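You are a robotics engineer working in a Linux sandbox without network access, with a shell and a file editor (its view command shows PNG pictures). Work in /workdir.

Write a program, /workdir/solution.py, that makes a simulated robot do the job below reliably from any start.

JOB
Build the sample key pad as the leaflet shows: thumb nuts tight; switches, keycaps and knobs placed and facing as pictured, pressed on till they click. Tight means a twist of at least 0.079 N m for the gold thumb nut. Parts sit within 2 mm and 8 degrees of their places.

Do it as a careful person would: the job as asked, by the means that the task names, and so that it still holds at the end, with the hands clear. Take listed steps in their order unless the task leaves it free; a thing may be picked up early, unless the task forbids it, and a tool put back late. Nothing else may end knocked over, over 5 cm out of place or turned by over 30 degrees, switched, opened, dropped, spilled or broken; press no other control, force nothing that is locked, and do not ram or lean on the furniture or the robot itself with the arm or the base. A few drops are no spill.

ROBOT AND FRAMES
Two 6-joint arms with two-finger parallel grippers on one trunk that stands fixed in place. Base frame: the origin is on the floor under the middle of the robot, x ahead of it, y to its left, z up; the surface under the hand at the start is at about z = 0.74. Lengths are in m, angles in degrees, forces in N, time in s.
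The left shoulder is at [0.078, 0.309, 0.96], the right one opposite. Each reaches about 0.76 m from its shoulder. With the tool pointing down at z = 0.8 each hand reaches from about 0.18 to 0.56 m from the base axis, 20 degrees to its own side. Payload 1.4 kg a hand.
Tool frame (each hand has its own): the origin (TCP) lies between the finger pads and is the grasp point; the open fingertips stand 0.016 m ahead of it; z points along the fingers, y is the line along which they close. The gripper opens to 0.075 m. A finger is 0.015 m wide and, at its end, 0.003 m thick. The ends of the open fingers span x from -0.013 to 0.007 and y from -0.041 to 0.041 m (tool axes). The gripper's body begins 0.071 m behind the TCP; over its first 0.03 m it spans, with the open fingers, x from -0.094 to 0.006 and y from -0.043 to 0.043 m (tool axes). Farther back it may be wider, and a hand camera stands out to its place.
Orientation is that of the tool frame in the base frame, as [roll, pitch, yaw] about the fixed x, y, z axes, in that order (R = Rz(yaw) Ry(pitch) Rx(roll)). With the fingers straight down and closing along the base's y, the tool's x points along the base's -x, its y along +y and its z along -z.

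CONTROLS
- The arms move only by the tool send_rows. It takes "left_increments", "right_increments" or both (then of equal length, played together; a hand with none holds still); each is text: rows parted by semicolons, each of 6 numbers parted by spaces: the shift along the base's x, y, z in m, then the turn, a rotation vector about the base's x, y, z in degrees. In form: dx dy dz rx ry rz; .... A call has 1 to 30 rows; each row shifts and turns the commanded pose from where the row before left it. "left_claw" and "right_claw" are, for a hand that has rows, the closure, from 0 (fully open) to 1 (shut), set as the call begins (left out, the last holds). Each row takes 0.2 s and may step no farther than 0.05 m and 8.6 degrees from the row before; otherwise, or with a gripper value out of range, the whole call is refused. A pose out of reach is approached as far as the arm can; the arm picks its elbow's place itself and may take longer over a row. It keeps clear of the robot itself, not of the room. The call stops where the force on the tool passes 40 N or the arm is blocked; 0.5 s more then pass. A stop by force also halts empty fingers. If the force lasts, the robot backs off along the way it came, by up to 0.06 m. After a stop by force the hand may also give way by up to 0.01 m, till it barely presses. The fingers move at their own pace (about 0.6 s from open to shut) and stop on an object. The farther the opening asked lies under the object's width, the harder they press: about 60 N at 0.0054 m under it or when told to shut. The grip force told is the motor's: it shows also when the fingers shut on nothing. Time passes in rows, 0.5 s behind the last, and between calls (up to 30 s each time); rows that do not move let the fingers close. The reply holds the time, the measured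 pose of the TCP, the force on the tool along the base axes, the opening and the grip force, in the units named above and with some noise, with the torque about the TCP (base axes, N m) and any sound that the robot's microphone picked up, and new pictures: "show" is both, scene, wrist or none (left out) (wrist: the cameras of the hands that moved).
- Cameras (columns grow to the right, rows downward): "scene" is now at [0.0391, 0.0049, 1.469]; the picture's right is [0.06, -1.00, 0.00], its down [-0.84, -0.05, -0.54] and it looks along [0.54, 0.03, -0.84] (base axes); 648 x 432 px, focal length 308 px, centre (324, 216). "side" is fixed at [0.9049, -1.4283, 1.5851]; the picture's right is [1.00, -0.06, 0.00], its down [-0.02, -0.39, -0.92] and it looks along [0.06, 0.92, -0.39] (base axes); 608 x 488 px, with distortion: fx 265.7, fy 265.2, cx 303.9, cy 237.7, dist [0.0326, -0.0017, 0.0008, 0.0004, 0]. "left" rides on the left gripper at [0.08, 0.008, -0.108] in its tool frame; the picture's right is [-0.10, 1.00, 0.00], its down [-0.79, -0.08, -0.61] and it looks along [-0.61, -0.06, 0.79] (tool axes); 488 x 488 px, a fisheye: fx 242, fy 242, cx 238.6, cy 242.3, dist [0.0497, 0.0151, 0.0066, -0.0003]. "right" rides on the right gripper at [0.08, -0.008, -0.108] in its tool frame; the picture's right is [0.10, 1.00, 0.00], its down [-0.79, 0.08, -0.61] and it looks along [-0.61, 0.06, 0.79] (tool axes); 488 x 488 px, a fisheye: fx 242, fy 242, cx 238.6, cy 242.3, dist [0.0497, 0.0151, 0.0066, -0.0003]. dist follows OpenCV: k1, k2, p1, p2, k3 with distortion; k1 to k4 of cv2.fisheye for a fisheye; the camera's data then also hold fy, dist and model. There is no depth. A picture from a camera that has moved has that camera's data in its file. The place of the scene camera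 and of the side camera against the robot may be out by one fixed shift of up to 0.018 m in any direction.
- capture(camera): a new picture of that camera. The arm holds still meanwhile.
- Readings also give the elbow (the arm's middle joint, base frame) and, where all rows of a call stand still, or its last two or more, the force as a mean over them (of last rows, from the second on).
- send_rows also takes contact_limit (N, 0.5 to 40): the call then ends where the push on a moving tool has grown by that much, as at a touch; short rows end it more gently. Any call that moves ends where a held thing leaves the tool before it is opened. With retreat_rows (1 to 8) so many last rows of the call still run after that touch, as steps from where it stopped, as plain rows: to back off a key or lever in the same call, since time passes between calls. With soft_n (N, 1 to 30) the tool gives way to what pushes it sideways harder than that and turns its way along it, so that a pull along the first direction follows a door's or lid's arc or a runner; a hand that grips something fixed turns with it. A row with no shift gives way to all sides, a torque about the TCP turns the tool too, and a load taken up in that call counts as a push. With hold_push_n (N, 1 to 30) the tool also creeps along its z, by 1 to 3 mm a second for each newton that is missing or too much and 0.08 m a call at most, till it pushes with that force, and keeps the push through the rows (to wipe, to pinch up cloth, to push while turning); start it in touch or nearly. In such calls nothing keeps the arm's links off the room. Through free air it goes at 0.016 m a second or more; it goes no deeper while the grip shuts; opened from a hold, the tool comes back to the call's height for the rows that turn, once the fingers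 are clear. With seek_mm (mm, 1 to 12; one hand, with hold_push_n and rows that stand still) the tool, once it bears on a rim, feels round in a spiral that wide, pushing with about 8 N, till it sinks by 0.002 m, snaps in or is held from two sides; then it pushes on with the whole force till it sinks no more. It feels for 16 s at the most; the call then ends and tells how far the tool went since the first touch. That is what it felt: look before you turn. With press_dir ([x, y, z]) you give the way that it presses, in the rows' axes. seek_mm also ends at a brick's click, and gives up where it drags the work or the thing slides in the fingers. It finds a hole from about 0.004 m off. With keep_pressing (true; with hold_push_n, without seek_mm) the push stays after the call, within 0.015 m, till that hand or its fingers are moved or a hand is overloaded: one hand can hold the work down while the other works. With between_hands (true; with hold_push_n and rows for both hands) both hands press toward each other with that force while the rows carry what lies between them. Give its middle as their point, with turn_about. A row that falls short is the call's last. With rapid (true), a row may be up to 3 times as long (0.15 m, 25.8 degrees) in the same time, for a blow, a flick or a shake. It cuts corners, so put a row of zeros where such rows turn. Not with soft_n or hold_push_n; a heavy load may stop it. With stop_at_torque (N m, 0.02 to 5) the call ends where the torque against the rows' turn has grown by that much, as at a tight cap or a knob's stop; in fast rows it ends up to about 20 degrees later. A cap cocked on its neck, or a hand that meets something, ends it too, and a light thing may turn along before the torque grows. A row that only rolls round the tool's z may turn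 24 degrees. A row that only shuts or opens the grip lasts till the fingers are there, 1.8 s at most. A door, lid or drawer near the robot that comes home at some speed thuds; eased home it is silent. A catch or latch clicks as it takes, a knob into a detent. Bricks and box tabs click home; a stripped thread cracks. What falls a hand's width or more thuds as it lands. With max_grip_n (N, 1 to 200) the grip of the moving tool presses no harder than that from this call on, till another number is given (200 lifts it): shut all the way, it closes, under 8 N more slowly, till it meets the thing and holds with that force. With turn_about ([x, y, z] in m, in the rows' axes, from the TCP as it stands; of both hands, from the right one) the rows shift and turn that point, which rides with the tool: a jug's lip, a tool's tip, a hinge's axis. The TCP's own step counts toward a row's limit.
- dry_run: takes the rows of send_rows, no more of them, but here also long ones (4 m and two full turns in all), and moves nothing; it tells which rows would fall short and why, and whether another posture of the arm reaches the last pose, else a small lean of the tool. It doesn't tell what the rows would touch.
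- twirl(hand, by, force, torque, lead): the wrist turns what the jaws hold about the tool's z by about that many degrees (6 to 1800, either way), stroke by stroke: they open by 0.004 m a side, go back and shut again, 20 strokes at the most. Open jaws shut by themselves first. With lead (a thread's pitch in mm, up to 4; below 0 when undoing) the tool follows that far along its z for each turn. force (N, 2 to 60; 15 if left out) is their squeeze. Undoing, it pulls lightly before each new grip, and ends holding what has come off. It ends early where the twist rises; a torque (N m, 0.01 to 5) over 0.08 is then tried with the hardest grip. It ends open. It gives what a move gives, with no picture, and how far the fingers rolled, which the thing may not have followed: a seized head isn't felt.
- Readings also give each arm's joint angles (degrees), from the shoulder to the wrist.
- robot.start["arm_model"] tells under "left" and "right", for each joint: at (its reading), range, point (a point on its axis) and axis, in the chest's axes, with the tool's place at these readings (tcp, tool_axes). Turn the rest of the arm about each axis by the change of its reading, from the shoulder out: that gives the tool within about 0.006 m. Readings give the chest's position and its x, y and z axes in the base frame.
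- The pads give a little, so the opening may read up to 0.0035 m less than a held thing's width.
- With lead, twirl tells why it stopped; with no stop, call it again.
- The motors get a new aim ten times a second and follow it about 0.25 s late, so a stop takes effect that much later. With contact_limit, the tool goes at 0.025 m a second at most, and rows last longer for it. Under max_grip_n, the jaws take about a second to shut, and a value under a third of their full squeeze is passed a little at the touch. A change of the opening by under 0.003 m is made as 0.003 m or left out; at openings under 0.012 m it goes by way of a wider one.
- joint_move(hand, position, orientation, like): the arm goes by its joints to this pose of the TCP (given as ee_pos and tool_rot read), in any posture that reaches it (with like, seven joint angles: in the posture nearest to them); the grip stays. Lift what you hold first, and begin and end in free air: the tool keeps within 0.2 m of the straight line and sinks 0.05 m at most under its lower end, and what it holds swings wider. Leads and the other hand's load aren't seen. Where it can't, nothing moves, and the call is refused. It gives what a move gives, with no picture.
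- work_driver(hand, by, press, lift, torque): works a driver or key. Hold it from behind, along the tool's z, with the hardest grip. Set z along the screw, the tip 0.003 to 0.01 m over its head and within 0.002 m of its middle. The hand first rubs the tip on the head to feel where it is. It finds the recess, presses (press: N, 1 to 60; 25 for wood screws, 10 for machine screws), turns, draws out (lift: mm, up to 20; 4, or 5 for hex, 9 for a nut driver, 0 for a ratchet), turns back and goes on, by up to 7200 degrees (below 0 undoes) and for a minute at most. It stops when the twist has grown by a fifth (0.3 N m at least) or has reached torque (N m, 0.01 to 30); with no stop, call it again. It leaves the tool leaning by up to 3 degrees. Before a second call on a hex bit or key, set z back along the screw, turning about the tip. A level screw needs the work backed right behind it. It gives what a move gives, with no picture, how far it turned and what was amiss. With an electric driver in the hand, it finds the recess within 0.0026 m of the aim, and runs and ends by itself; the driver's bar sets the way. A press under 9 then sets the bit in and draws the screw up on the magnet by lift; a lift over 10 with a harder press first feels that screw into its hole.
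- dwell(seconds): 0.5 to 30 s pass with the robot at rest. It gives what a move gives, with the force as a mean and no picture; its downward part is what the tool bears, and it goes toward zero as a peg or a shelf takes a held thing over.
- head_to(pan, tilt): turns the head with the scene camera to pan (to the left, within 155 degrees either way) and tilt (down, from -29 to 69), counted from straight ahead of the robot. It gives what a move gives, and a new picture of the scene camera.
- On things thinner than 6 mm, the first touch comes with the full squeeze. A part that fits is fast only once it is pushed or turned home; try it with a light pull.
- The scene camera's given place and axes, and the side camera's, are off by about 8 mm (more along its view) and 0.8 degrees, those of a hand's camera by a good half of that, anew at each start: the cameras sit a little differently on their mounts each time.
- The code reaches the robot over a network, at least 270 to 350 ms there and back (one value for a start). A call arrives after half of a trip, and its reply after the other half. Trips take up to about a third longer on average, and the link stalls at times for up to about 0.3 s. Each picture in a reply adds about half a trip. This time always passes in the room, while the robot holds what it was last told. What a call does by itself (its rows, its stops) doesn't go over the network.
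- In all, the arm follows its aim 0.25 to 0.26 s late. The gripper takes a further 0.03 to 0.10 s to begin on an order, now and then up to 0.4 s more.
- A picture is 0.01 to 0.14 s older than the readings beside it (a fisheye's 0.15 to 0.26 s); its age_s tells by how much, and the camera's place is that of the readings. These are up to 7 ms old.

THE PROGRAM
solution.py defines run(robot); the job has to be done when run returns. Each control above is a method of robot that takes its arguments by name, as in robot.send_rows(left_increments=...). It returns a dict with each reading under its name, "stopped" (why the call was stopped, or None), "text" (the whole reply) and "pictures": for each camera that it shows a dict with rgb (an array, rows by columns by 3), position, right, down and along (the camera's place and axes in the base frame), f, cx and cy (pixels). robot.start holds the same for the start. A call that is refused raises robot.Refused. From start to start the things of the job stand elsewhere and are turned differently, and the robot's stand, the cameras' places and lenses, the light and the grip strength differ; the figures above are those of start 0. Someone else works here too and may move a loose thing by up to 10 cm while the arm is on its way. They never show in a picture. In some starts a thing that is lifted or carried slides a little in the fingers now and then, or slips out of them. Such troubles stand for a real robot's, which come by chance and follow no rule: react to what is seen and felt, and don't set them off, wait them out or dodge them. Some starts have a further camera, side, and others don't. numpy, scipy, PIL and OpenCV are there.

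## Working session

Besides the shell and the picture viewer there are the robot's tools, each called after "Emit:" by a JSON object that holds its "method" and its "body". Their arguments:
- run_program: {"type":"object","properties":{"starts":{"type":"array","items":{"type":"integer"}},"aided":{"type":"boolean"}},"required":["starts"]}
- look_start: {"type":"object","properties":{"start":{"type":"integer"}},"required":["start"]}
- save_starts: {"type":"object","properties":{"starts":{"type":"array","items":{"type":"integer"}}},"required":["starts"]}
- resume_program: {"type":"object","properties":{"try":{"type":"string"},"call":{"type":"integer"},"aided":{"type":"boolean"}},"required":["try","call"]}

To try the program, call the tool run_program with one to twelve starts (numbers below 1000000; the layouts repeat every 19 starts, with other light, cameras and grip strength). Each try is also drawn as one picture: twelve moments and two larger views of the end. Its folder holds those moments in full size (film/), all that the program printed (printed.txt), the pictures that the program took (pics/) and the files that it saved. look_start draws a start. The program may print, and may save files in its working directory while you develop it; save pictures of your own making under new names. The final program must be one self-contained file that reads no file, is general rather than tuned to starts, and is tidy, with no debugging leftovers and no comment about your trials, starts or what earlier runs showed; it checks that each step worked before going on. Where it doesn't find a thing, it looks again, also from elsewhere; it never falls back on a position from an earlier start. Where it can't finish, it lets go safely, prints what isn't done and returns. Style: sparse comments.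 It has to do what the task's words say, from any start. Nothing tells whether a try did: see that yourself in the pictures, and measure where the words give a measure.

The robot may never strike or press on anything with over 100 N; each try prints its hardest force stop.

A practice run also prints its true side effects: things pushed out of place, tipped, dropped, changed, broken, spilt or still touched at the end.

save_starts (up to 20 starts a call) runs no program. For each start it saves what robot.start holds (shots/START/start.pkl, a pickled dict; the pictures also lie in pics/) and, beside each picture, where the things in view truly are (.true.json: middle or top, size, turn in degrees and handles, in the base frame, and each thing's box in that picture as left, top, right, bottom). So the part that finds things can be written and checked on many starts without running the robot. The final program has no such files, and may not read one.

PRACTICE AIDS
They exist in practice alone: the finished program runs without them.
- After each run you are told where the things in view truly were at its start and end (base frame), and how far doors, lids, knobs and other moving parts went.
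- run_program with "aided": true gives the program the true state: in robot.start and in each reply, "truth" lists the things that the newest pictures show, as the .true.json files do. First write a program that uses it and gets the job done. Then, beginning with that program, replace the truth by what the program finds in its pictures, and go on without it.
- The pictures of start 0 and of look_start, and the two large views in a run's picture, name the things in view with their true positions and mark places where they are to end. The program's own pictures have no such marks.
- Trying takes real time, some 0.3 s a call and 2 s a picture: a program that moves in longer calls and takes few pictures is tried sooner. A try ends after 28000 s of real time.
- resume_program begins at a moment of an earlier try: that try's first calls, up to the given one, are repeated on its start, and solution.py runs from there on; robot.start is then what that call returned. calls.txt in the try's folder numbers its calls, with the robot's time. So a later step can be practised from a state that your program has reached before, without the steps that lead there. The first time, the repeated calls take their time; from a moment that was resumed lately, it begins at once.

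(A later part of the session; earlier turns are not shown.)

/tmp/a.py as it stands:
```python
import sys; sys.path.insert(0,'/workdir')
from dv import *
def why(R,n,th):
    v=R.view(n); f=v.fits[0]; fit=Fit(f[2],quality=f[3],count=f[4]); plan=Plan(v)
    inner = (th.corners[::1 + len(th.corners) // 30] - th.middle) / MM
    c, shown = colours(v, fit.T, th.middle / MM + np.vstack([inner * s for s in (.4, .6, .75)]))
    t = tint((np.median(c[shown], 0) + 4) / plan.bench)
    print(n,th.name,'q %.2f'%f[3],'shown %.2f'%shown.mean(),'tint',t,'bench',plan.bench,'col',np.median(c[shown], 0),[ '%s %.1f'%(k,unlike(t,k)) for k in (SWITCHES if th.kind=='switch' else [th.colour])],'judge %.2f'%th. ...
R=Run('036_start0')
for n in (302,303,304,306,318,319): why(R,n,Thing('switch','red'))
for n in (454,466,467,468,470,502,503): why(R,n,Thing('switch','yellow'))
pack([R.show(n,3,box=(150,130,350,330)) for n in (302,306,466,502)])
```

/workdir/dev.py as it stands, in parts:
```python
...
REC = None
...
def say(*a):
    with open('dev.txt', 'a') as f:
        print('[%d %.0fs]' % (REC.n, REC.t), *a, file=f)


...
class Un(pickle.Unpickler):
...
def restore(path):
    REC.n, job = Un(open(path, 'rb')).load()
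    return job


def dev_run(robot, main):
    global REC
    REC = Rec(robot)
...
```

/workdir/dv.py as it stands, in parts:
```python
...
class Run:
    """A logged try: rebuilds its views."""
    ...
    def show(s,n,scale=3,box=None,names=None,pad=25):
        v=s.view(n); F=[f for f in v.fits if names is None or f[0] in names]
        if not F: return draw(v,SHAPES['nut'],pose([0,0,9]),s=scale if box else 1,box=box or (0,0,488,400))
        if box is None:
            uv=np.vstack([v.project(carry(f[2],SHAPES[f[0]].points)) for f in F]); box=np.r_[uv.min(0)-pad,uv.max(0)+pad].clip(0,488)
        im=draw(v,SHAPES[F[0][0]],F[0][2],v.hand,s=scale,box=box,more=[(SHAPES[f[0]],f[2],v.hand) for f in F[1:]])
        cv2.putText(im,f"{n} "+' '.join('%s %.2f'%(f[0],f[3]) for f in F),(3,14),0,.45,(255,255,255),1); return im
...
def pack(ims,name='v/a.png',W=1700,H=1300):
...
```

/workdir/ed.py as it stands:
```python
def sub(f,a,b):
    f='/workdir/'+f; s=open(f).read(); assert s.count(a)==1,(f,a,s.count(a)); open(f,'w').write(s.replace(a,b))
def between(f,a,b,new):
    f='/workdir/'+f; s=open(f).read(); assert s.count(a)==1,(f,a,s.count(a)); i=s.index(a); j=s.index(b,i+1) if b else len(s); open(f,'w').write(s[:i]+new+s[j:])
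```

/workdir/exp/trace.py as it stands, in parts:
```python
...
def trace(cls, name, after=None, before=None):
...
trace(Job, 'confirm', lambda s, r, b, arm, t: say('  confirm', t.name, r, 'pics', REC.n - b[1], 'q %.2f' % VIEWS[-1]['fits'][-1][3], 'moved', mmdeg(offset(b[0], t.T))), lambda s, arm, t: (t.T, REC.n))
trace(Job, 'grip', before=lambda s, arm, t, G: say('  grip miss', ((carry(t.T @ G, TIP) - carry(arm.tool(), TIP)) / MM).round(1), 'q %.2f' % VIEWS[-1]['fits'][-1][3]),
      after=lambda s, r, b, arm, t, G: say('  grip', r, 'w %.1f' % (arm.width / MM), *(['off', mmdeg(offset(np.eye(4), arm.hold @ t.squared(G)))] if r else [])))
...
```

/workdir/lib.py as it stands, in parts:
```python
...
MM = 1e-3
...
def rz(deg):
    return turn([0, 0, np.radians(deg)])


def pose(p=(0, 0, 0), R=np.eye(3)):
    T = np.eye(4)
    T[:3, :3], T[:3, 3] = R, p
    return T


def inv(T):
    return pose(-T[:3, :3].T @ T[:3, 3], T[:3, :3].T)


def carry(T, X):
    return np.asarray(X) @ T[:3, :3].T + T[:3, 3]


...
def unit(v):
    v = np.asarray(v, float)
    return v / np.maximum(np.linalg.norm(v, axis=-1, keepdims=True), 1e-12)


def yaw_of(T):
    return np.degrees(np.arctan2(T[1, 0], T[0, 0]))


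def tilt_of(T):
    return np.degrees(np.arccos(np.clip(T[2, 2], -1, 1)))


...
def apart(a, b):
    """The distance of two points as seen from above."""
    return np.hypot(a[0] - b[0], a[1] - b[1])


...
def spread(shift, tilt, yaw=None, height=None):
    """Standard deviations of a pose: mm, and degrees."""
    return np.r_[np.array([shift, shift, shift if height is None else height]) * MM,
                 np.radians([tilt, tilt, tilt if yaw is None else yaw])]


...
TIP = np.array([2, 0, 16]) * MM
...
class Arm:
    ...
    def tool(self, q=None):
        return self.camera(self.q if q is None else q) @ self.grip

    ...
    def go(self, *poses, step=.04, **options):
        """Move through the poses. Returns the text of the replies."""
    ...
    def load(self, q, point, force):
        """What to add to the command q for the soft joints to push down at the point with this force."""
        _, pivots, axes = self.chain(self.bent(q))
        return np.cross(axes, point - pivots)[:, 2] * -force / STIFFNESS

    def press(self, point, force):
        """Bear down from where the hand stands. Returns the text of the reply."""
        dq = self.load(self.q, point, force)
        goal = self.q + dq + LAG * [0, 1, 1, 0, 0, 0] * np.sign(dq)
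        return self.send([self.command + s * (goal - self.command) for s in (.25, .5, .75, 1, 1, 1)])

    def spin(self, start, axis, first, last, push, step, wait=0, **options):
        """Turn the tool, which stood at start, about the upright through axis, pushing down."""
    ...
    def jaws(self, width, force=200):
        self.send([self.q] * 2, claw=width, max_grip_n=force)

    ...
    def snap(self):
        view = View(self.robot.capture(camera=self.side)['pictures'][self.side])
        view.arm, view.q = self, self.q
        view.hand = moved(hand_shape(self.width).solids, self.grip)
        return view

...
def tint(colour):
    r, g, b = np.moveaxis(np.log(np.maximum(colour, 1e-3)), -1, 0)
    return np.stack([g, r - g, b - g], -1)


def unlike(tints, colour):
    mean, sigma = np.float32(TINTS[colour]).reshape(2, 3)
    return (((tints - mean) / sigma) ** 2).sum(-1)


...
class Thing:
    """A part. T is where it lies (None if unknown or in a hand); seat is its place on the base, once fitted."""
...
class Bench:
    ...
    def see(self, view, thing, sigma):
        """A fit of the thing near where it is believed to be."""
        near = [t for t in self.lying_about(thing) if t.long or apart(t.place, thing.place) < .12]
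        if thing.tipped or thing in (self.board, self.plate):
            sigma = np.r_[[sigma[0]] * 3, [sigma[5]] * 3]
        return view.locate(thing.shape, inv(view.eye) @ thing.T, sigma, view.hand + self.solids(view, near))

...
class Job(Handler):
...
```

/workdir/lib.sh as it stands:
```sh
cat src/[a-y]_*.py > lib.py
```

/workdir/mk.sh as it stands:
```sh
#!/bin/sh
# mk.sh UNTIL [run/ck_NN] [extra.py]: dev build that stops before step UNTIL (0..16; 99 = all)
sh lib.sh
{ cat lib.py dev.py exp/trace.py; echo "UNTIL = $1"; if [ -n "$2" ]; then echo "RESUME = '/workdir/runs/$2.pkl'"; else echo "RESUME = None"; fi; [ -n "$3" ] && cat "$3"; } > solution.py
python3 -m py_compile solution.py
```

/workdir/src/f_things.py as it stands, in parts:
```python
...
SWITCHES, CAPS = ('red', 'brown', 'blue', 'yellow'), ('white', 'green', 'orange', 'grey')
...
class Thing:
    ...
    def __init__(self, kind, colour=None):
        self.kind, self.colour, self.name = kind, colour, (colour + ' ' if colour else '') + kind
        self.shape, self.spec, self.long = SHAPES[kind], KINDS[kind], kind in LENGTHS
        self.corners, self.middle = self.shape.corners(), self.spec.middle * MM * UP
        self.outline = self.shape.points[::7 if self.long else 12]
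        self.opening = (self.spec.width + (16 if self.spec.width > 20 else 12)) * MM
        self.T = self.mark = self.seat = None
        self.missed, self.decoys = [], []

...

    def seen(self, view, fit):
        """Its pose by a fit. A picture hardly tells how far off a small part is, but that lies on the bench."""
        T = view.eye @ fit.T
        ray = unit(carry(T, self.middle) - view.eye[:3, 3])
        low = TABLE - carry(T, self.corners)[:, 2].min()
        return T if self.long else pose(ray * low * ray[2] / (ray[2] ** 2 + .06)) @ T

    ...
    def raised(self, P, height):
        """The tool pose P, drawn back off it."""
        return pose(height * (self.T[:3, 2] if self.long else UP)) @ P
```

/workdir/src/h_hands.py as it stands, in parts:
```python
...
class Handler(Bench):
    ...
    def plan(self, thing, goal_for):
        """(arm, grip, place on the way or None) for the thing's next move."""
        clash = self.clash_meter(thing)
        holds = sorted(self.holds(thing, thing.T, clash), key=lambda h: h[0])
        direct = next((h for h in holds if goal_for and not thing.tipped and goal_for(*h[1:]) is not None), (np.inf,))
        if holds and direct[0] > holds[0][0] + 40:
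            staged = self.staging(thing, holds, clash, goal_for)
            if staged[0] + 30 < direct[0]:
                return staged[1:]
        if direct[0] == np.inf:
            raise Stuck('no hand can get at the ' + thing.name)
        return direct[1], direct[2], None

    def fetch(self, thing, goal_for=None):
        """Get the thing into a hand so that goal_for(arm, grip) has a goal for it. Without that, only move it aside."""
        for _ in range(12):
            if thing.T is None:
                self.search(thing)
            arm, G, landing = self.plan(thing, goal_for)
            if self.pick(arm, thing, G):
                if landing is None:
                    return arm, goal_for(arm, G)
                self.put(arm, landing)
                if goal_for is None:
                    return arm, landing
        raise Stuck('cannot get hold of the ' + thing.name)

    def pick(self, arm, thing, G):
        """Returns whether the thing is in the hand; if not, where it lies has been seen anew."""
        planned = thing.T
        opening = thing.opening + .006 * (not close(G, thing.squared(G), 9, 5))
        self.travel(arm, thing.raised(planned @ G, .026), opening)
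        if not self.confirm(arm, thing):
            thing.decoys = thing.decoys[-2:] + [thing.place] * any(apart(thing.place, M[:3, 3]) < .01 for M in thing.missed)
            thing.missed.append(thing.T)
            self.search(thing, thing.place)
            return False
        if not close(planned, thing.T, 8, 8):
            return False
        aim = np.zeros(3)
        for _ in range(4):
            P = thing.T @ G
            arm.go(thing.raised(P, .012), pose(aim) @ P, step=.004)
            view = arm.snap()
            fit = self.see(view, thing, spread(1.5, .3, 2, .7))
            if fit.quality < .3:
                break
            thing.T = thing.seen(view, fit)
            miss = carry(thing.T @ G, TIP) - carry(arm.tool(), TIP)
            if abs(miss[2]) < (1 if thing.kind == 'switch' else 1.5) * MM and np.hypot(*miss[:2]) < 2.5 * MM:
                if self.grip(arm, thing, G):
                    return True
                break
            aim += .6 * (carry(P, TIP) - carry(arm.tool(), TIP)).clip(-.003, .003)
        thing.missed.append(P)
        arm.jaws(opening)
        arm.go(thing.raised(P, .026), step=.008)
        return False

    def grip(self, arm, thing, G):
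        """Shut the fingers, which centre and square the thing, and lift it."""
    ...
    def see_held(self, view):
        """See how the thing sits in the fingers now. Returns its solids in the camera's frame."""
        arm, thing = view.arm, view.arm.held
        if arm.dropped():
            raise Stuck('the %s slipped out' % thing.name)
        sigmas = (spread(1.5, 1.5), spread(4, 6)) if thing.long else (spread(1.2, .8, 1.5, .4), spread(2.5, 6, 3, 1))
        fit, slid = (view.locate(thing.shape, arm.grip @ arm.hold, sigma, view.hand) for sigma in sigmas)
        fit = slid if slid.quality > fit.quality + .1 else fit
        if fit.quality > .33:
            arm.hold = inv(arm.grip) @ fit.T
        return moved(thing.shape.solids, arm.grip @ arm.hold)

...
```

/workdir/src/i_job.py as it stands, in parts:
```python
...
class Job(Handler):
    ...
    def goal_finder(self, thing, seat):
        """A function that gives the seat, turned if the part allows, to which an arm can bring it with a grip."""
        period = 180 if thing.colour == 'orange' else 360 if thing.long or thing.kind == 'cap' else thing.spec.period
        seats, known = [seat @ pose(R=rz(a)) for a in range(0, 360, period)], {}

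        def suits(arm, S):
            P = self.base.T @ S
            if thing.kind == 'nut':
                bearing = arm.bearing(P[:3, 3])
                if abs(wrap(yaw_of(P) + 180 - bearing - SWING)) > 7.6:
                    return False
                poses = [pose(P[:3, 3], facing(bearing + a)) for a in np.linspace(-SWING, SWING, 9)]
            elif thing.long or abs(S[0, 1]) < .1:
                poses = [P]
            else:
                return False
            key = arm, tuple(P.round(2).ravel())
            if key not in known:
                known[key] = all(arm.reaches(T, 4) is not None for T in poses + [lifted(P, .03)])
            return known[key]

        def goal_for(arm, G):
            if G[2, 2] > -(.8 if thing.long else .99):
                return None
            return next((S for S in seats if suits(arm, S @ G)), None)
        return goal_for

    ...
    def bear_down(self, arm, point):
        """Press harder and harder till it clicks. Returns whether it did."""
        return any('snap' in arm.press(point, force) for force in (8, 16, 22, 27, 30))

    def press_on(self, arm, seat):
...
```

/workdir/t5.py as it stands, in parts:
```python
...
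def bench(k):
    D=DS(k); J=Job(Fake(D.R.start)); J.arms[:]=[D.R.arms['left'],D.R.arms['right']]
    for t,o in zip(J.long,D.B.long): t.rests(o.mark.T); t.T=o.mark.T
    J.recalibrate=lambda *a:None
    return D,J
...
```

View /workdir/v/a.png

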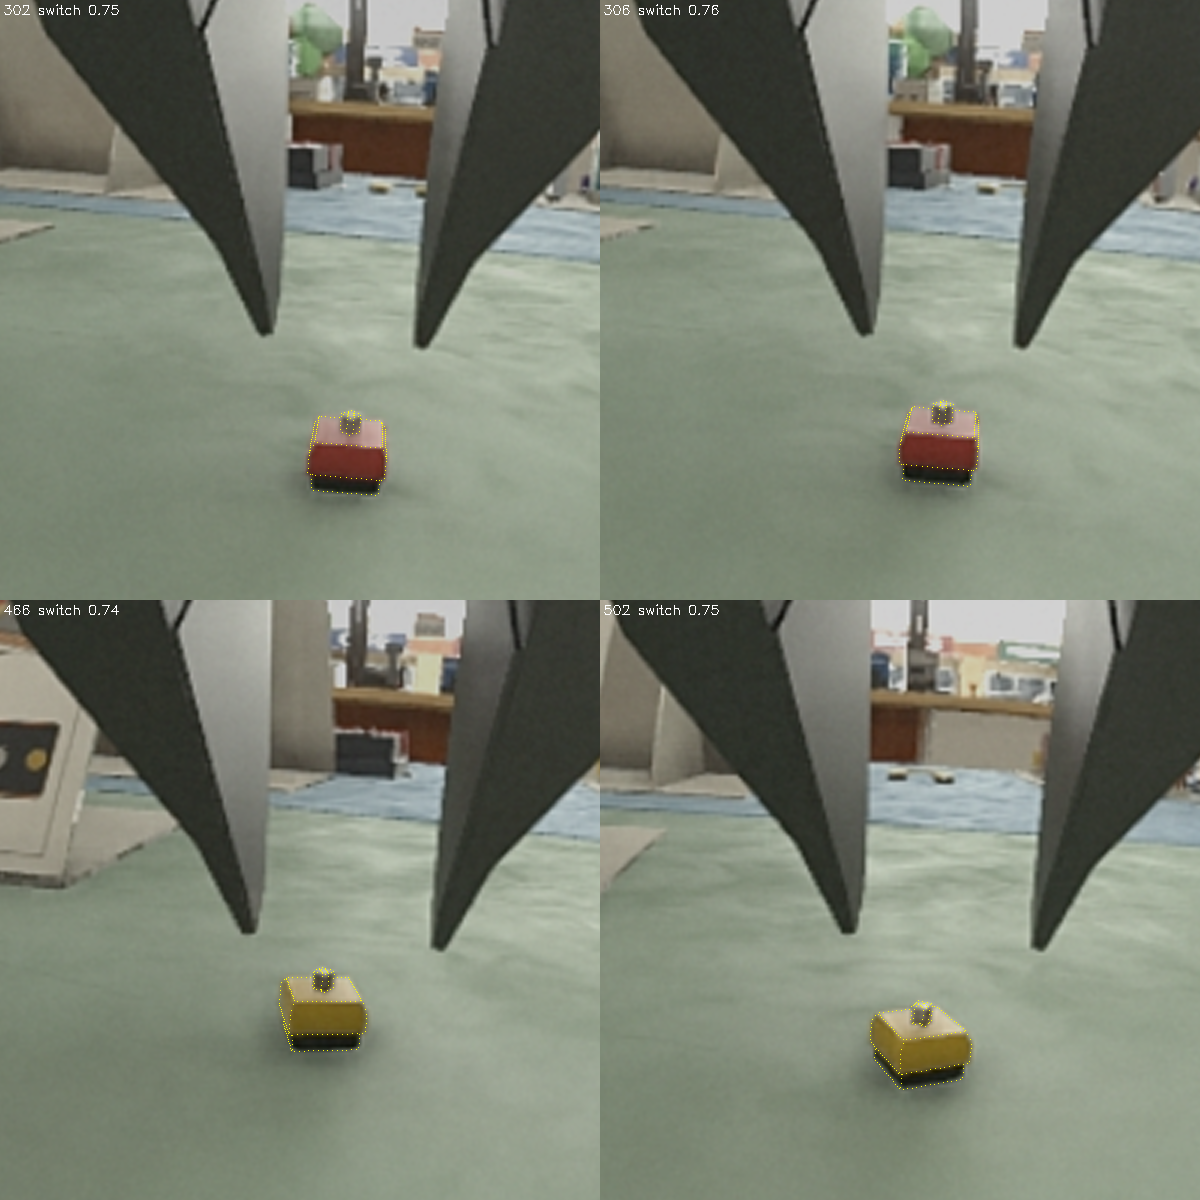

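```bash
cd /workdir && export OMP_NUM_THREADS=1 OPENBLAS_NUM_THREADS=1 && sed -i '/^R=Run/,$d' /tmp/a.py && cp /tmp/a.py /tmp/why.py && cat >> /tmp/a.py <<'E'
R=Run('035_start0')
for n in (145,146,194,206,207,208,209,214): why(R,n,Thing('nut','gold'))
pack([R.show(n,3,box=(150,130,350,330)) for n in (194,206)])
E
python3 /tmp/a.py; cat t5.py; cat ed.py
```

```text
145 gold nut q 0.77 shown 1.00 tint [-0.25  0.3  -0.54] bench [153.76 169.52 142.07] col [158.92 128.59  60.81] ['gold 0.4'] judge 0.71
146 gold nut q 0.79 shown 1.00 tint [-0.24  0.3  -0.55] bench [146.98 162.23 135.73] col [151.83 123.55  57.8 ] ['gold 0.4'] judge 0.73
194 gold nut q 0.80 shown 1.00 tint [-0.56  0.23 -0.54] bench [175.31 188.84 160.48] col [121.34 103.74  49.55] ['gold 2.0'] judge 0.70
206 gold nut q 0.87 shown 1.00 tint [-0.56  0.27 -0.53] bench [139.66 155.28 129.3 ] col [100.07  84.37  39.36] ['gold 0.8'] judge 0.70
207 gold nut q 0.87 shown 1.00 tint [-0.57  0.25 -0.54] bench [139.3  154.61 128.69] col [97.29 83.68 38.49] ['gold 1.3'] judge 0.72
208 gold nut q 0.90 shown 1.00 tint [-0.55  0.26 -0.56] bench [156.77 174.16 145.19] col [113.33  96.86  43.88] ['gold 1.3'] judge 0.75
209 gold nut q 0.91 shown 1.00 tint [-0.56  0.28 -0.58] bench [135.06 150.34 124.96] col [97.84 82.   36.09] ['gold 1.4'] judge 0.77
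214 gold nut q 0.83 shown 1.00 tint [-0.28  0.29 -0.53] bench [148.3  163.29 136.62] col [146.63 119.62  56.67] ['gold 0.2'] judge 0.79
# offline: detection + map + planning on the survey dataset
from ds import *
import sys,time
def bench(k):
    D=DS(k); J=Job(Fake(D.R.start)); J.arms[:]=[D.R.arms['left'],D.R.arms['right']]
    for t,o in zip(J.long,D.B.long): t.rests(o.mark.T); t.T=o.mark.T
    J.recalibrate=lambda *a:None
    return D,J
if __name__=='__main__':
  ims=[]
  for k in map(int,sys.argv[2:]):
    D,J=bench(k); t0=time.time()
    L=[v for v in map(D.view,D.survey) if v.arm.side=='left'][:13]
    J.survey(L); t1=time.time(); n1=sum(t.T is not None for t in J.small)
    site,bl=J.site(); H=J.heights()
    Rv=[v for v in map(D.view,D.survey) if v.arm.side=='right']
    if k!=8: J.survey(Rv)
    bad=[(t.name,None if t.T is None else t.place) for t in J.small if t.T is None or not any(apart(p[2][:3,3],t.place)<.015 and p[0] in t.name for p in D.parts)]
    print(k,len(L),len(Rv),'left found',n1,'%.0fs %.0fs'%(t1-t0,time.time()-t1),'bad',bad,'site',site[:2,3],round(yaw_of(site)),[t.name for t in bl],flush=True)
    im=cv2.applyColorMap((np.sqrt(H/.08).clip(0,1)*255).astype(np.uint8),cv2.COLORMAP_VIRIDIS); cv2.polylines(im,[grid_hull(carry(site,J.base.corners))],True,(0,0,255)); im=np.ascontiguousarray(im[::-1,::-1][:,30:480]); cv2.putText(im,str(k),(5,20),0,.7,(0,0,0),2); ims.append(cv2.resize(im,None,fx=.75,fy=.75,interpolation=cv2.INTER_AREA))
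    pickle.dump(([t.T for t in J.long+J.small],J.tops),open('/tmp/st%d.pkl'%k,'wb'))
  pickle.dump(ims,open(sys.argv[1],'wb'))
def sub(f,a,b):
    f='/workdir/'+f; s=open(f).read(); assert s.count(a)==1,(f,a,s.count(a)); open(f,'w').write(s.replace(a,b))
def between(f,a,b,new):
    f='/workdir/'+f; s=open(f).read(); assert s.count(a)==1,(f,a,s.count(a)); i=s.index(a); j=s.index(b,i+1) if b else len(s); open(f,'w').write(s[:i]+new+s[j:])
```

```bash
cd /workdir && export OMP_NUM_THREADS=1 OPENBLAS_NUM_THREADS=1 && python3 - <<'E'
from ed import *
sub('src/f_things.py',"""        self.T = self.mark = self.seat = None
""","""        self.symmetry = 180 if colour == 'orange' else dict(switch=90, nut=1, knob=1).get(kind, 360)
        self.T = self.mark = self.seat = None
""")
sub('src/f_things.py',"""    def seen(self, view, fit):
        \"\"\"Its pose by a fit. A picture hardly tells how far off a small part is, but that lies on the bench.\"\"\"
        T = view.eye @ fit.T
""","""    def aligned(self, T, like):
        \"\"\"Of the poses in which it looks the same as at T, the one nearest to like.\"\"\"
        return T @ pose(R=rz(-round(yaw_of(inv(like) @ T) / self.symmetry) * self.symmetry))

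    def seen(self, view, fit):
        \"\"\"Its pose by a fit. A picture hardly tells how far off a small part is, but that lies on the bench.\"\"\"
        if self.T is not None and abs(tilt_of(self.T) - tilt_of(view.eye @ fit.T)) < 20 and self.T[:3, 2] @ (view.eye @ fit.T)[:3, 2] > .9:
            fit.T = self.aligned(fit.T, inv(view.eye) @ self.T)
        T = view.eye @ fit.T
""")
sub('src/f_things.py',"""        if self.T is not None and abs(tilt_of(self.T) - tilt_of(view.eye @ fit.T)) < 20 and self.T[:3, 2] @ (view.eye @ fit.T)[:3, 2] > .9:
""","""        if self.T is not None and self.T[:3, 2] @ (view.eye @ fit.T)[:3, 2] > .9:
""")
sub('src/f_things.py',"""        t = tint((np.median(c[shown], 0) + 4) / plan.bench)
        score = fit.quality - .02 * unlike(t, self.colour)
        if self.kind == 'switch':
            return score - .3 * (min(SWITCHES, key=lambda colour: unlike(t, colour)) != self.colour)
        if tilt_of(plan.eye @ fit.T) > 30 or unit(inv(fit.T)[:3, 3])[2] < .42:
            return score - .04
""","""        c = (c[shown] + 4) / plan.bench
        if self.colour in SWITCHES + ('green', 'orange'):
            c = c[np.argsort(np.linalg.norm(tint(c)[:, 1:], axis=1))[len(c) // 2:]]  # glare washes the others out
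        t, tipped = tint(np.median(c, 0)), tilt_of(plan.eye @ fit.T) > 30
        score = fit.quality - .02 * unlike(t, self.colour)
        if self.kind == 'switch':
            return score - .03 * tipped - .3 * (min(SWITCHES, key=lambda colour: unlike(t, colour)) != self.colour)
        if tipped or unit(inv(fit.T)[:3, 3])[2] < .42:
            return score - .04
""")
sub('src/h_hands.py',"""            arm.hold = inv(arm.grip) @ fit.T
""","""            arm.hold = thing.aligned(inv(arm.grip) @ fit.T, arm.hold)
""")
sub('src/h_hands.py',"""            if self.pick(arm, thing, G):""","""            if self.pick(arm, thing, G, exact=landing is None or thing.long):""")
sub('src/h_hands.py',"""    def pick(self, arm, thing, G):""","""    def pick(self, arm, thing, G, exact):""")
between('src/h_hands.py',"""        aim = np.zeros(3)
        for _ in range(4):""","""        thing.missed.append(P)""","""        aim, leeway = np.zeros(3), (3 if not exact else 1 if thing.kind == 'switch' else 1.5) * MM
        for attempt in range(6):
            P = thing.T @ G
            arm.go(thing.raised(P, .012), pose(aim) @ P, step=.004)
            view = arm.snap()
            fit = self.see(view, thing, spread(1.5, .3, 2, .7))
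            if fit.quality < .3:
                break
            thing.T = thing.seen(view, fit)
            miss = carry(thing.T @ G, TIP) - carry(arm.tool(), TIP)
            if np.abs(miss / [2.5 * MM, 2.5 * MM, leeway]).max() < 1 + .1 * attempt:
                if self.grip(arm, thing, G):
                    return True
                break
            aim += .4 * (carry(P, TIP) - carry(arm.tool(), TIP)).clip(-.003, .003)
""")
sub('src/h_hands.py',"""        if direct[0] == np.inf:
            raise Stuck""","""        if direct[0] == np.inf:
            thing.T, thing.missed = None, []
            raise Stuck""")
sub('src/i_job.py',"""        period = 180 if thing.colour == 'orange' else 360 if thing.long or thing.kind == 'cap' else thing.spec.period
        seats, known = [seat @ pose(R=rz(a)) for a in range(0, 360, period)], {}
""","""        seats, known = [seat @ pose(R=rz(a)) for a in range(0, 360, max(thing.symmetry, 15))], {}
""")
sub('src/i_job.py',"""        return any('snap' in arm.press(point, force) for force in (8, 16, 22, 27, 30))
""","""        for force in (10, 18, 24, 29, 33, 37):
            if 'snap' in arm.press(point, force):
                return True
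            if arm.stopped:
                break
        return False
""")
sub('exp/trace.py',"before=lambda s, arm, t, G: say('  grip miss'","before=lambda s, arm, t, G: say('  grip miss'")
E
sh lib.sh; python3 /tmp/a.py | cut -c1-20,100-; cat /tmp/why.py > /tmp/a.py; cat >> /tmp/a.py <<'E'
R=Run('036_start0')
for n in (302,318,319): why(R,n,Thing('switch','red'))
for n in (454,466,470,502,503): why(R,n,Thing('switch','yellow'))
E
python3 /tmp/a.py | sed 's/.*judge/judge/' | tr '\n' ' '
(python3 t5.py /tmp/i1.pkl 0 1 2 3 4 5 6 7 8 9 > o1.txt 2>&1 &  python3 t5.py /tmp/i2.pkl 10 11 12 13 14 15 16 17 18 > o2.txt 2>&1; wait); cut -c1-150 o1.txt o2.txt
```

```text
145 gold nut q 0.77 8.59  60.81] ['gold 0.4'] judge 0.71
146 gold nut q 0.79 3.55  57.8 ] ['gold 0.4'] judge 0.73
194 gold nut q 0.80 3.74  49.55] ['gold 2.0'] judge 0.70
206 gold nut q 0.87 4.37  39.36] ['gold 0.8'] judge 0.70
207 gold nut q 0.87 68 38.49] ['gold 1.3'] judge 0.72
208 gold nut q 0.90 6.86  43.88] ['gold 1.3'] judge 0.75
209 gold nut q 0.91    36.09] ['gold 1.4'] judge 0.77
214 gold nut q 0.83 9.62  56.67] ['gold 0.2'] judge 0.79
judge 0.70 judge 0.67 judge 0.72 judge 0.77 judge 0.69 judge 0.69 judge 0.72 judge 0.72 0 13 10 left found 9 21s 4s bad [] site [0.32 0.  ] -90 []
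1 13 10 left found 12 10s 3s bad [] site [0.32 0.  ] -90 ['grey cap']
2 13 10 left found 9 10s 5s bad [] site [ 0.32 -0.05] -85 ['board', 'green cap']
3 13 10 left found 10 8s 4s bad [] site [ 0.34 -0.02] -85 []
4 13 10 left found 10 17s 4s bad [] site [0.32 0.  ] -85 []
5 13 10 left found 10 18s 4s bad [] site [0.34 0.  ] -85 ['board']
6 13 10 left found 10 9s 4s bad [] site [0.32 0.  ] -90 []
7 13 10 left found 7 16s 4s bad [] site [ 0.33 -0.01] -90 []
8 13 10 left found 10 15s 0s bad [('white cap', None), ('yellow switch', None)] site [0.32 0.  ] -90 ['green cap', 'gold nut']
9 13 10 left found 9 18s 5s bad [] site [ 0.32 -0.02] -95 []
10 13 10 left found 10 8s 5s bad [] site [0.36 0.  ] -90 []
11 12 9 left found 10 17s 4s bad [] site [0.33 0.  ] -80 ['brown switch']
12 13 10 left found 6 17s 4s bad [] site [0.32 0.02] -90 []
13 13 10 left found 8 21s 4s bad [] site [0.32 0.  ] -90 []
14 13 9 left found 12 7s 3s bad [] site [0.32 0.  ] -90 ['green cap']
15 13 10 left found 8 8s 4s bad [('blue switch', None)] site [0.34 0.  ] -95 ['board']
16 12 10 left found 10 18s 5s bad [] site [0.32 0.04] -90 []
17 13 10 left found 10 17s 4s bad [] site [0.37 0.05] -90 ['gold nut']
18 13 9 left found 6 27s 4s bad [] site [0.33 0.  ] -80 ['board']
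```

```bash
cd /workdir && python3 - <<'E'
from ed import *
sub('dev.py',"""    REC.n, job = Un(open(path, 'rb')).load()
""","""    REC.n, job = Un(open(path, 'rb')).load()
    for t in job.long + job.small:
        for k, v in Thing(t.kind, t.colour).__dict__.items():
            if k not in t.__dict__ or k == 'spec':
                setattr(t, k, v)
""")
E
sh mk.sh 99 036_start0/ck_08
```

```text
(no output)
```

Emit:
{"method": "resume_program", "body": {"try": "036_start0", "call": 414, "aided": true}}

```text
start 0: the program ran to its end; ended at 1391 s after 263 calls; force stops 0; side effects: none; picture: runs/037_start0/film.png
truly, at the start (base frame, m): key pad base middle [0.454, 0.014, 0.755], turned -9.0 degrees; key pad board middle [0.417, 0.297, 0.752], turned -115.0 degrees; switch plate middle [0.582, 0.289, 0.758], turned -89.0 degrees; gold thumb nut middle [0.418, -0.159, 0.747], turned 106.0 degrees; plain silver knob middle [0.54, -0.168, 0.748], turned -33.0 degrees; gold thumb nut middle [0.605, -0.203, 0.747], turned -24.0 degrees; plain silver knob middle [0.396, -0.222, 0.748], turned -45.0 degrees; red key switch middle [0.69, -0.264, 0.748], turned -80.0 degrees; brown key switch middle [0.584, -0.06, 0.748], turned 172.0 degrees; blue key switch middle [0.351, -0.207, 0.748], turned 69.0 degrees; yellow key switch middle [0.682, -0.153, 0.748], turned 113.0 degrees; white back keycap middle [0.667, 0.056, 0.745], turned 68.0 degrees; green play keycap middle [0.518, 0.192, 0.745], turned -55.0 degrees; orange pause keycap middle [0.607, 0.101, 0.745], turned -157.0 degrees; grey skip keycap middle [0.485, -0.274, 0.745], turned 59.0 degrees; corroded grey battery middle [0.61, -0.46, 0.766], turned -90.0 degrees
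truly, at the end (base frame, m): key pad base middle [0.301, -0.005, 0.755], turned -89.0 degrees; key pad board middle [0.3, -0.005, 0.766], turned -89.0 degrees; switch plate middle [0.3, -0.004, 0.76], turned -89.0 degrees; gold thumb nut middle [0.299, 0.08, 0.77], turned -115.0 degrees; plain silver knob middle [0.301, -0.061, 0.773], turned -50.0 degrees; gold thumb nut middle [0.302, -0.09, 0.77], turned 102.0 degrees; plain silver knob middle [0.301, -0.033, 0.773], turned 37.0 degrees; yellow key switch middle [0.3, -0.003, 0.766], turned -179.0 degrees; white back keycap middle [0.299, 0.054, 0.775], turned -89.0 degrees; green play keycap middle [0.3, 0.035, 0.775], turned -90.0 degrees; orange pause keycap middle [0.3, 0.016, 0.775], turned 91.0 degrees; grey skip keycap middle [0.3, -0.003, 0.775], turned -90.0 degrees; battery cover middle [0.495, -0.665, 0.82], turned -90.0 degrees; red thumb nut middle [0.495, -0.722, 0.842], turned -90.0 degrees; corroded grey battery middle [0.61, -0.46, 0.766], turned -90.0 degrees; small backup supply middle [0.495, -0.695, 0.791], turned -90.0 degrees
calls 677 pictures 106 sim 1391.1 real 733
```

```bash
cd /workdir && ls -d runs/* | tail -1; cat $(ls -d runs/* | tail -1)/dev.txt | grep -v "held q\|    pad \|checkpoint" | cut -c1-170
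```

```text
runs/037_start0
[414 0s] === STEP switch yellow -0.8499999999999943
[414 0s]   SEARCH yellow switch
[452 959s]   found yellow switch [ 0.69 -0.15  0.75] tilt 0 [([0.682, -0.153, 0.748], 113.0, 0)]
[452 959s] plan yellow switch tilt 0 right at [ 685. -150.  759.] swing 8 tilt 42 clash 0 via right at [ 417. -152.  759.] swing -22 tilt 42
[454 965s]   confirm yellow switch True pics 1 q 0.76 moved [-0.4 -3.2 -0.4 -0.   0.1 -0.3]
[456 968s]   grip miss [1.3 0.9 0.8] q 0.75
[459 972s]   grip True w 14.7 off [-2.9  0.   1.4 -0.2 -0.1 -0.5]
[466 986s]   confirm yellow switch True pics 1 q 0.76 moved [ 0.1  0.  -0.3 -0.1  0.1 -2. ]
[466 986s]   put yellow switch [ 2.2  1.2 -0.3 -0.1  0.1 -2. ]
[466 986s] plan yellow switch tilt 0 right at [ 428. -151.  762.] swing -24 tilt 0 clash 0 direct
[468 990s]   confirm yellow switch True pics 1 q 0.68 moved [ 2.6 -1.2  0.3  0.1  0.1  0.9]
[470 994s]   grip miss [ 1.9  1.2 -0.2] q 0.64
[473 997s]   grip True w 14.5 off [-1.8 -0.2  0.5 -0.5 -0.4  0.3]
[475 1004s]   sight {} layer [ 0.4  0.  -0. ] part [ 0.2 -1.5 19.3  0.2 -0.1 -1.2]
[476 1008s]   peck aim [ 0. -4.  0.] landed [-2.3 -3.2 -0.2] over rim 0.5 Fz 7.9
[477 1008s]   sight {'touching': True} layer [ 0.5 -0.  -0.1] part [-2.  -2.   4.  -0.   0.6  0.1]
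[478 1011s]   peck aim [-0. -0.  0.] landed [-1.3  1.6 -0.1] over rim -0.3 Fz 8.2
[479 1014s]   peck aim [ 0.7 -0.9  0. ] landed [ 1.8 -3.3 -0. ] over rim -0.1 Fz 7.7
[480 1017s]   peck aim [-0.2  0.1  0. ] landed [0.5 0.9 0.2] over rim -3.5 Fz 5.2
[481 1019s]   press 10 Fz 11.1 moved [-0.8 -0.1 -0.8]
[482 1022s]   press 18 Fz 21.3 moved [-0.2 -0.6 -0.5]
[483 1024s]    >> send_rows heard: snap
[483 1024s]   press 24 Fz 25.3 moved [-0.2 -0.3 -1.4]
[487 1028s]   checked yellow switch q 0.66 [ 0.4  0.1 -0.4  0.1 -0.3  0.1] [([0.3, -0.003, 0.766], -179.0, 0)] [([0.301, -0.005, 0.755], -89.0, 0)]
[487 1028s] === STEP cap white -58.0
[487 1028s]   SEARCH white cap
[506 1059s]   found white cap [0.68 0.06 0.75] tilt 0 [([0.667, 0.056, 0.745], 68.0, 0)]
[506 1059s] plan white cap tilt 0 left at [667.  64. 759.] swing -2 tilt 41 clash 0 via left at [448. 161. 759.] swing -70 tilt 42
[508 1065s]   confirm white cap True pics 1 q 0.77 moved [ 2.4  1.2 -0.4  0.2 -0.3  0.9]
[510 1069s]   grip miss [-2.2  0.  -0.9] q 0.83
[513 1072s]   grip True w 16.3 off [ 1.6  0.1 -0.4  0.4 -0.5  0.5]
[521 1086s]   confirm white cap True pics 2 q 0.75 moved [-1.3 -3.1  0.1  0.2 -0.4 -0.6]
[521 1086s]   put white cap [ 1.4 -3.9  0.1  0.2 -0.4 -0.8]
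[521 1086s] plan white cap tilt 0 left at [451. 148. 760.] swing 20 tilt 0 clash 0 direct
[523 1092s]   confirm white cap True pics 1 q 0.58 moved [ 0.5 -1.8  0.   0.1  0.3 -1.6]
[533 1108s]   grip miss [-0.6  0.7  0.5] q 0.50
[536 1112s]   grip True w 17.0 off [ 0.2  0.1 -0.6 -0.3  0.7  0.5]
[538 1119s]   sight {} layer [-0.  -0.2  0.1] part [-3.  -0.  14.4 -0.   0.3 -0.8]
[539 1122s]   peck aim [0. 5. 0.] landed [0.8 5.8 0.2] over rim -0.7 Fz 6.6
[540 1122s]   sight {'touching': True} layer [-0.4  0.1  0. ] part [1.7 4.5 3.2 0.3 0.4 0.1]
[541 1126s]   peck aim [-0. -0.  0.] landed [ 0.2 -0.9  0.1] over rim -2.4 Fz 6.9
[542 1128s]   press 10 Fz 11.3 moved [-0.1  0.3 -0.5]
[543 1131s]    >> send_rows heard: snap
[543 1131s]   press 18 Fz 18.8 moved [ 0.2  0.4 -1.6]
[547 1135s]   checked white cap q 0.69 [-0.7  0.3  0.4  0.4 -0.2  1.2] [([0.299, 0.054, 0.775], -89.0, 0)] [([0.301, -0.005, 0.755], -89.0, 0)]
[547 1135s] === STEP cap green -38.95
[547 1135s] plan green cap tilt 0 left at [530. 195. 760.] swing -41 tilt 0 clash 0 direct
[550 1141s]   confirm green cap True pics 1 q 0.66 moved [-0.8  1.   0.   0.1  0.1  0.8]
[552 1144s]   grip miss [ 0.8 -0.2 -0.1] q 0.66
[555 1148s]   grip True w 17.0 off [-0.9  0.2 -0.2 -0.4  1.1  0.4]
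[557 1153s]   sight {} layer [-0.1 -0.1 -0.2] part [-4.   2.2 16.  -0.7  0.7 -0.6]
[558 1157s]   peck aim [0. 5. 0.] landed [-0.8  5.1  0.2] over rim 0.8 Fz 9.0
[559 1157s]   sight {'touching': True} layer [-1.5  0.2 -0. ] part [ 1.7  4.3  3.1  0.2 -0.7  0.3]
[560 1161s]   peck aim [-0. -0.  0.] landed [1.1 0.2 0.1] over rim -2.4 Fz 5.2
[561 1163s]   press 10 Fz 11.6 moved [-0.4  0.1 -0.5]
[562 1165s]   press 18 Fz 19.4 moved [ 0.6  0.8 -0.9]
[563 1167s]    >> send_rows heard: snap
[563 1167s]   press 24 Fz 26.0 moved [-0.3  0.5 -1.3]
[567 1172s]   checked green cap q 0.60 [ 0.1  0.2 -0.2  0.4  0.   0.6] [([0.3, 0.035, 0.775], -90.0, 0)] [([0.301, -0.005, 0.755], -89.0, 0)]
[567 1172s] === STEP cap orange -19.9
[567 1172s] plan orange cap tilt 0 left at [612. 109. 759.] swing 44 tilt 42 clash 0 via left at [439. 152. 759.] swing 21 tilt 42
[570 1179s]   confirm orange cap True pics 2 q 0.71 moved [-4.2 -3.6 -0.1  0.3  0.  -2. ]
[574 1186s]   grip miss [ 1.5 -1.1 -1.3] q 0.82
[577 1190s]   grip True w 16.8 off [-1.5  0.6  2.2  0.8 -0.2 -0.1]
[584 1202s]   confirm orange cap True pics 1 q 0.80 moved [ 1.2 -1.1 -0.   0.2 -0.  -1.1]
[584 1202s]   put orange cap [ 5.8 -1.7 -0.   0.2 -0.  -1.1]
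[584 1202s] plan orange cap tilt 0 left at [456. 150. 759.] swing 19 tilt 0 clash 0 direct
[586 1207s]   confirm orange cap True pics 1 q 0.76 moved [-0.3  0.1  0.1  0.1  0.2  0.8]
[588 1210s]   grip miss [ 0.4 -0.   1.4] q 0.70
[591 1214s]   grip True w 17.0 off [-0.2 -0.  -1.6  0.   0.8  1.6]
[593 1221s]   sight {} layer [-0.  -0.1 -0. ] part [-1.2  2.4 18.8 -0.   0.1 -0.3]
[594 1224s]   peck aim [0. 5. 0.] landed [-0.6  5.2  0.1] over rim -0.3 Fz 9.0
[595 1224s]   sight {'touching': True} layer [-0.1 -0.1 -0.1] part [ 0.9  3.9  3.3  0.5 -0.1  0.5]
[596 1228s]   peck aim [-0. -0.  0.] landed [ 1.  -0.9 -0.1] over rim -2.5 Fz 5.9
[597 1230s]    >> send_rows heard: snap
[597 1230s]   press 10 Fz 11.9 moved [-0.8  0.2 -1.6]
[601 1235s]   checked orange cap q 0.58 [-0.1  0.2 -0.6  0.1  0.9  0.6] [([0.3, 0.016, 0.775], 91.0, 0)] [([0.301, -0.005, 0.755], -89.0, 0)]
[601 1235s] === STEP cap grey -0.8499999999999943
[601 1235s] plan grey cap tilt 0 right at [ 497. -270.  760.] swing 55 tilt 0 clash 0 via right at [ 360. -238.  759.] swing 78 tilt 0
[604 1246s]   confirm grey cap True pics 1 q 0.64 moved [ 1.2  1.2 -0.  -0.1  0.3  0.7]
[606 1250s]   grip miss [0.7 0.7 0. ] q 0.69
[609 1254s]   grip True w 17.0 off [-1.5 -0.1 -0.  -0.2  0.8 -0. ]
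[616 1266s]   confirm grey cap True pics 1 q 0.78 moved [ 0.  -3.6  0.1  0.2 -0.   1.2]
[616 1266s]   put grey cap [-0.7 -2.6  0.1  0.2 -0.   1.1]
[616 1266s] plan grey cap tilt 0 right at [ 363. -243.  760.] swing -99 tilt 0 clash 0 direct
[619 1276s]   confirm grey cap True pics 1 q 0.69 moved [ 0.8 -0.2 -0.1 -0.  -0.2 -0.1]
[623 1283s]   grip miss [-2.3  0.9 -0.8] q 0.65
[626 1286s]   grip True w 16.5 off [ 0.5 -0.2  1.3 -0.   0.5  0.6]
[629 1298s]   sight {} layer [-0.5 -0.  -0. ] part [-0.4  1.7 15.5 -0.3  0.  -0.7]
[630 1301s]   peck aim [0. 5. 0.] landed [ 1.3  4.2 -0. ] over rim -1.1 Fz 7.5
[631 1301s]   sight {'touching': True} layer [-0.8 -0.1 -0. ] part [-0.3  2.9  3.2 -0.2 -0.7  0.7]
[632 1305s]   peck aim [-0. -0.  0.] landed [ 0.  -0.8 -0.2] over rim -2.5 Fz 6.9
[633 1307s]   press 10 Fz 11.9 moved [-0.6 -0.4 -0.5]
[634 1309s]    >> send_rows heard: snap
[634 1309s]   press 18 Fz 17.8 moved [-1.   0.3 -1.3]
[638 1314s]   checked grey cap q 0.79 [-0.5 -0.  -0.9  0.4 -0.1 -1. ] [([0.3, -0.003, 0.775], -90.0, 0)] [([0.301, -0.005, 0.755], -89.0, 0)]
[638 1314s] === STEP knob silver 28
[638 1314s] plan silver knob tilt 0 right at [ 408. -218.  761.] swing -5 tilt 0 clash 0 direct
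[640 1319s]   confirm silver knob True pics 1 q 0.47 moved [ 0.1 -0.9  0.4  0.1  0.1  1.3]
[642 1322s]   grip miss [0.7 0.6 0.2] q 0.53
[645 1326s]   grip True w 16.8 off [-1.   0.1 -0.  -0.2  0.4 -0. ]
[647 1331s]   sight {} layer [-0.5 -0.  -0.2] part [ 2.9 -0.2 24.1  0.2 -0.4 -0.8]
[648 1334s]   peck aim [ 0.  -5.5  0. ] landed [-1.2 -4.   0. ] over rim -1.3 Fz 7.7
[649 1334s]   sight {'touching': True} layer [-0.4  0.1 -0.2] part [-0.3 -2.4 11.3  0.2  0.7  0.3]
[650 1338s]   peck aim [-0.1 -0.1  0. ] landed [-0.   1.1  0. ] over rim -9.5 Fz 4.8
[651 1340s]   press 10 Fz 12.4 moved [-0.4 -0.  -0.4]
[652 1342s]   press 18 Fz 19.9 moved [-1.2  0.5 -0.7]
[653 1344s]    >> send_rows heard: snap
[653 1344s]   press 24 Fz 24.4 moved [-0.4  0.2 -1.4]
[657 1349s]   checked silver knob q 0.79 [ 0.1  0.2 -0.5  0.7  0.7 -0.1] [([0.54, -0.168, 0.748], -33.0, 0), ([0.301, -0.033, 0.773], 37.0, 0)] [([0.301, -0.005, 0.755], 
[657 1349s] === STEP knob silver 56
[657 1349s] plan silver knob tilt 0 right at [ 549. -162.  761.] swing 92 tilt 0 clash 0 direct
[659 1354s]   confirm silver knob True pics 1 q 0.60 moved [ 1.8 -2.8  0.1 -0.1 -0.2  1. ]
[661 1357s]   grip miss [-0.3  1.1 -1. ] q 0.58
[664 1361s]   grip True w 16.5 off [-2.4  0.1  0.8  0.2  0.5 -0. ]
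[666 1366s]   sight {} layer [-0.1 -0.4 -0.1] part [-2.9  0.6 23.6 -0.1  0.6 -1. ]
[667 1369s]   peck aim [5.3 1.4 0. ] landed [4.7 0.7 0.2] over rim -1.9 Fz 7.4
[668 1369s]   sight {'touching': True} layer [-0.2  0.2 -0.1] part [ 3.8  0.7 11.1  0.5 -0.  -0.1]
[669 1373s]   peck aim [-0.1 -0.1  0. ] landed [-0.9  0.2  0. ] over rim -9.8 Fz 2.7
[670 1376s]   press 10 Fz 12.8 moved [-1.1  0.2 -0.7]
[671 1378s]   press 18 Fz 20.5 moved [-0.7  0.1 -0.4]
[672 1380s]    >> send_rows heard: snap
[672 1380s]   press 24 Fz 24.9 moved [ 0.6 -0.2 -1.3]
[676 1384s]   checked silver knob q 0.77 [-0.3  0.2 -0.7 -1.4  0.3  0.4] [([0.301, -0.061, 0.773], -50.0, 0), ([0.301, -0.033, 0.773], 37.0, 0)] [([0.301, -0.005, 0.755],
```

View /workdir/runs/037_start0/film.png

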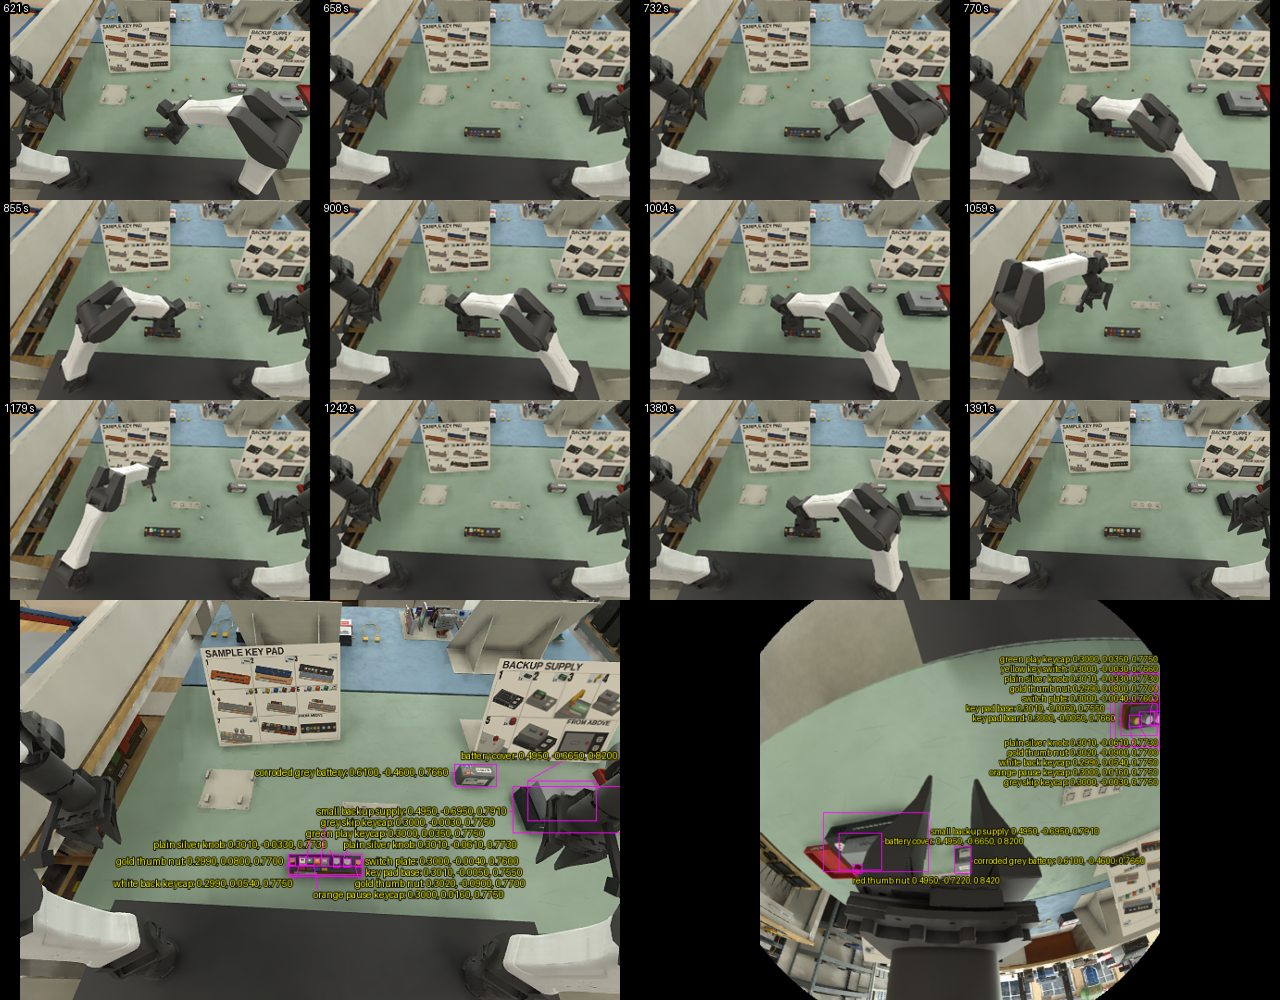

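```bash
cd /workdir && ls runs/037_start0 runs/037_start0/film | head -50; tail -5 runs/037_start0/calls.txt | cut -c1-200
```

```text
runs/037_start0:
calls.txt
ck_08.pkl
ck_09.pkl
ck_10.pkl
ck_11.pkl
ck_12.pkl
ck_13.pkl
ck_14.pkl
ck_15.pkl
dev.txt
film
film.png
log.pkl
pics
printed.txt
sent.pkl
solution.py

runs/037_start0/film:
00_621s.png
01_658s.png
02_732s.png
03_770s.png
04_855s.png
05_900s.png
06_1004s.png
07_1059s.png
08_1179s.png
09_1242s.png
10_1380s.png
11_1391s.png
673 1381.2 s send_rows
674 1382.5 s send_rows
675 1384.4 s send_rows
676 1384.8 s capture
677 1391.1 s send_rows
```

```bash
cd /workdir && cat > exp/tq.py <<'E'


def tighten(self, arm, start, axis, angle):
    arm.jaws(0)
    def note(tag):
        arm.snap()
        g = lambda key: [(t['yaw'], t['centre'][:2]) for t in REC.truth if key in t['name']]
        near = min(g('gold'), key=lambda n: apart(n[1], axis))
        say('TQ', tag, angle, 'lag', np.degrees(arm.command - arm.q), 'J6 %.1f' % np.degrees(arm.q[5]), 'Tz', arm.reply[arm.side + '_ft_torque'][2], 'nut', near, 'base', g('pad base'))
    note('gripped')
    for push, n in ((0, 8), (15, 14)):
        for _ in range(n):
            arm.spin(start, axis, angle, angle - 4, push, 2)
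            angle -= 4
            note(push)
    raise KeyboardInterrupt


Job.tighten = tighten
E
sh mk.sh 5 035_start0/ck_04 exp/tq.py
```

```text
(no output)
```

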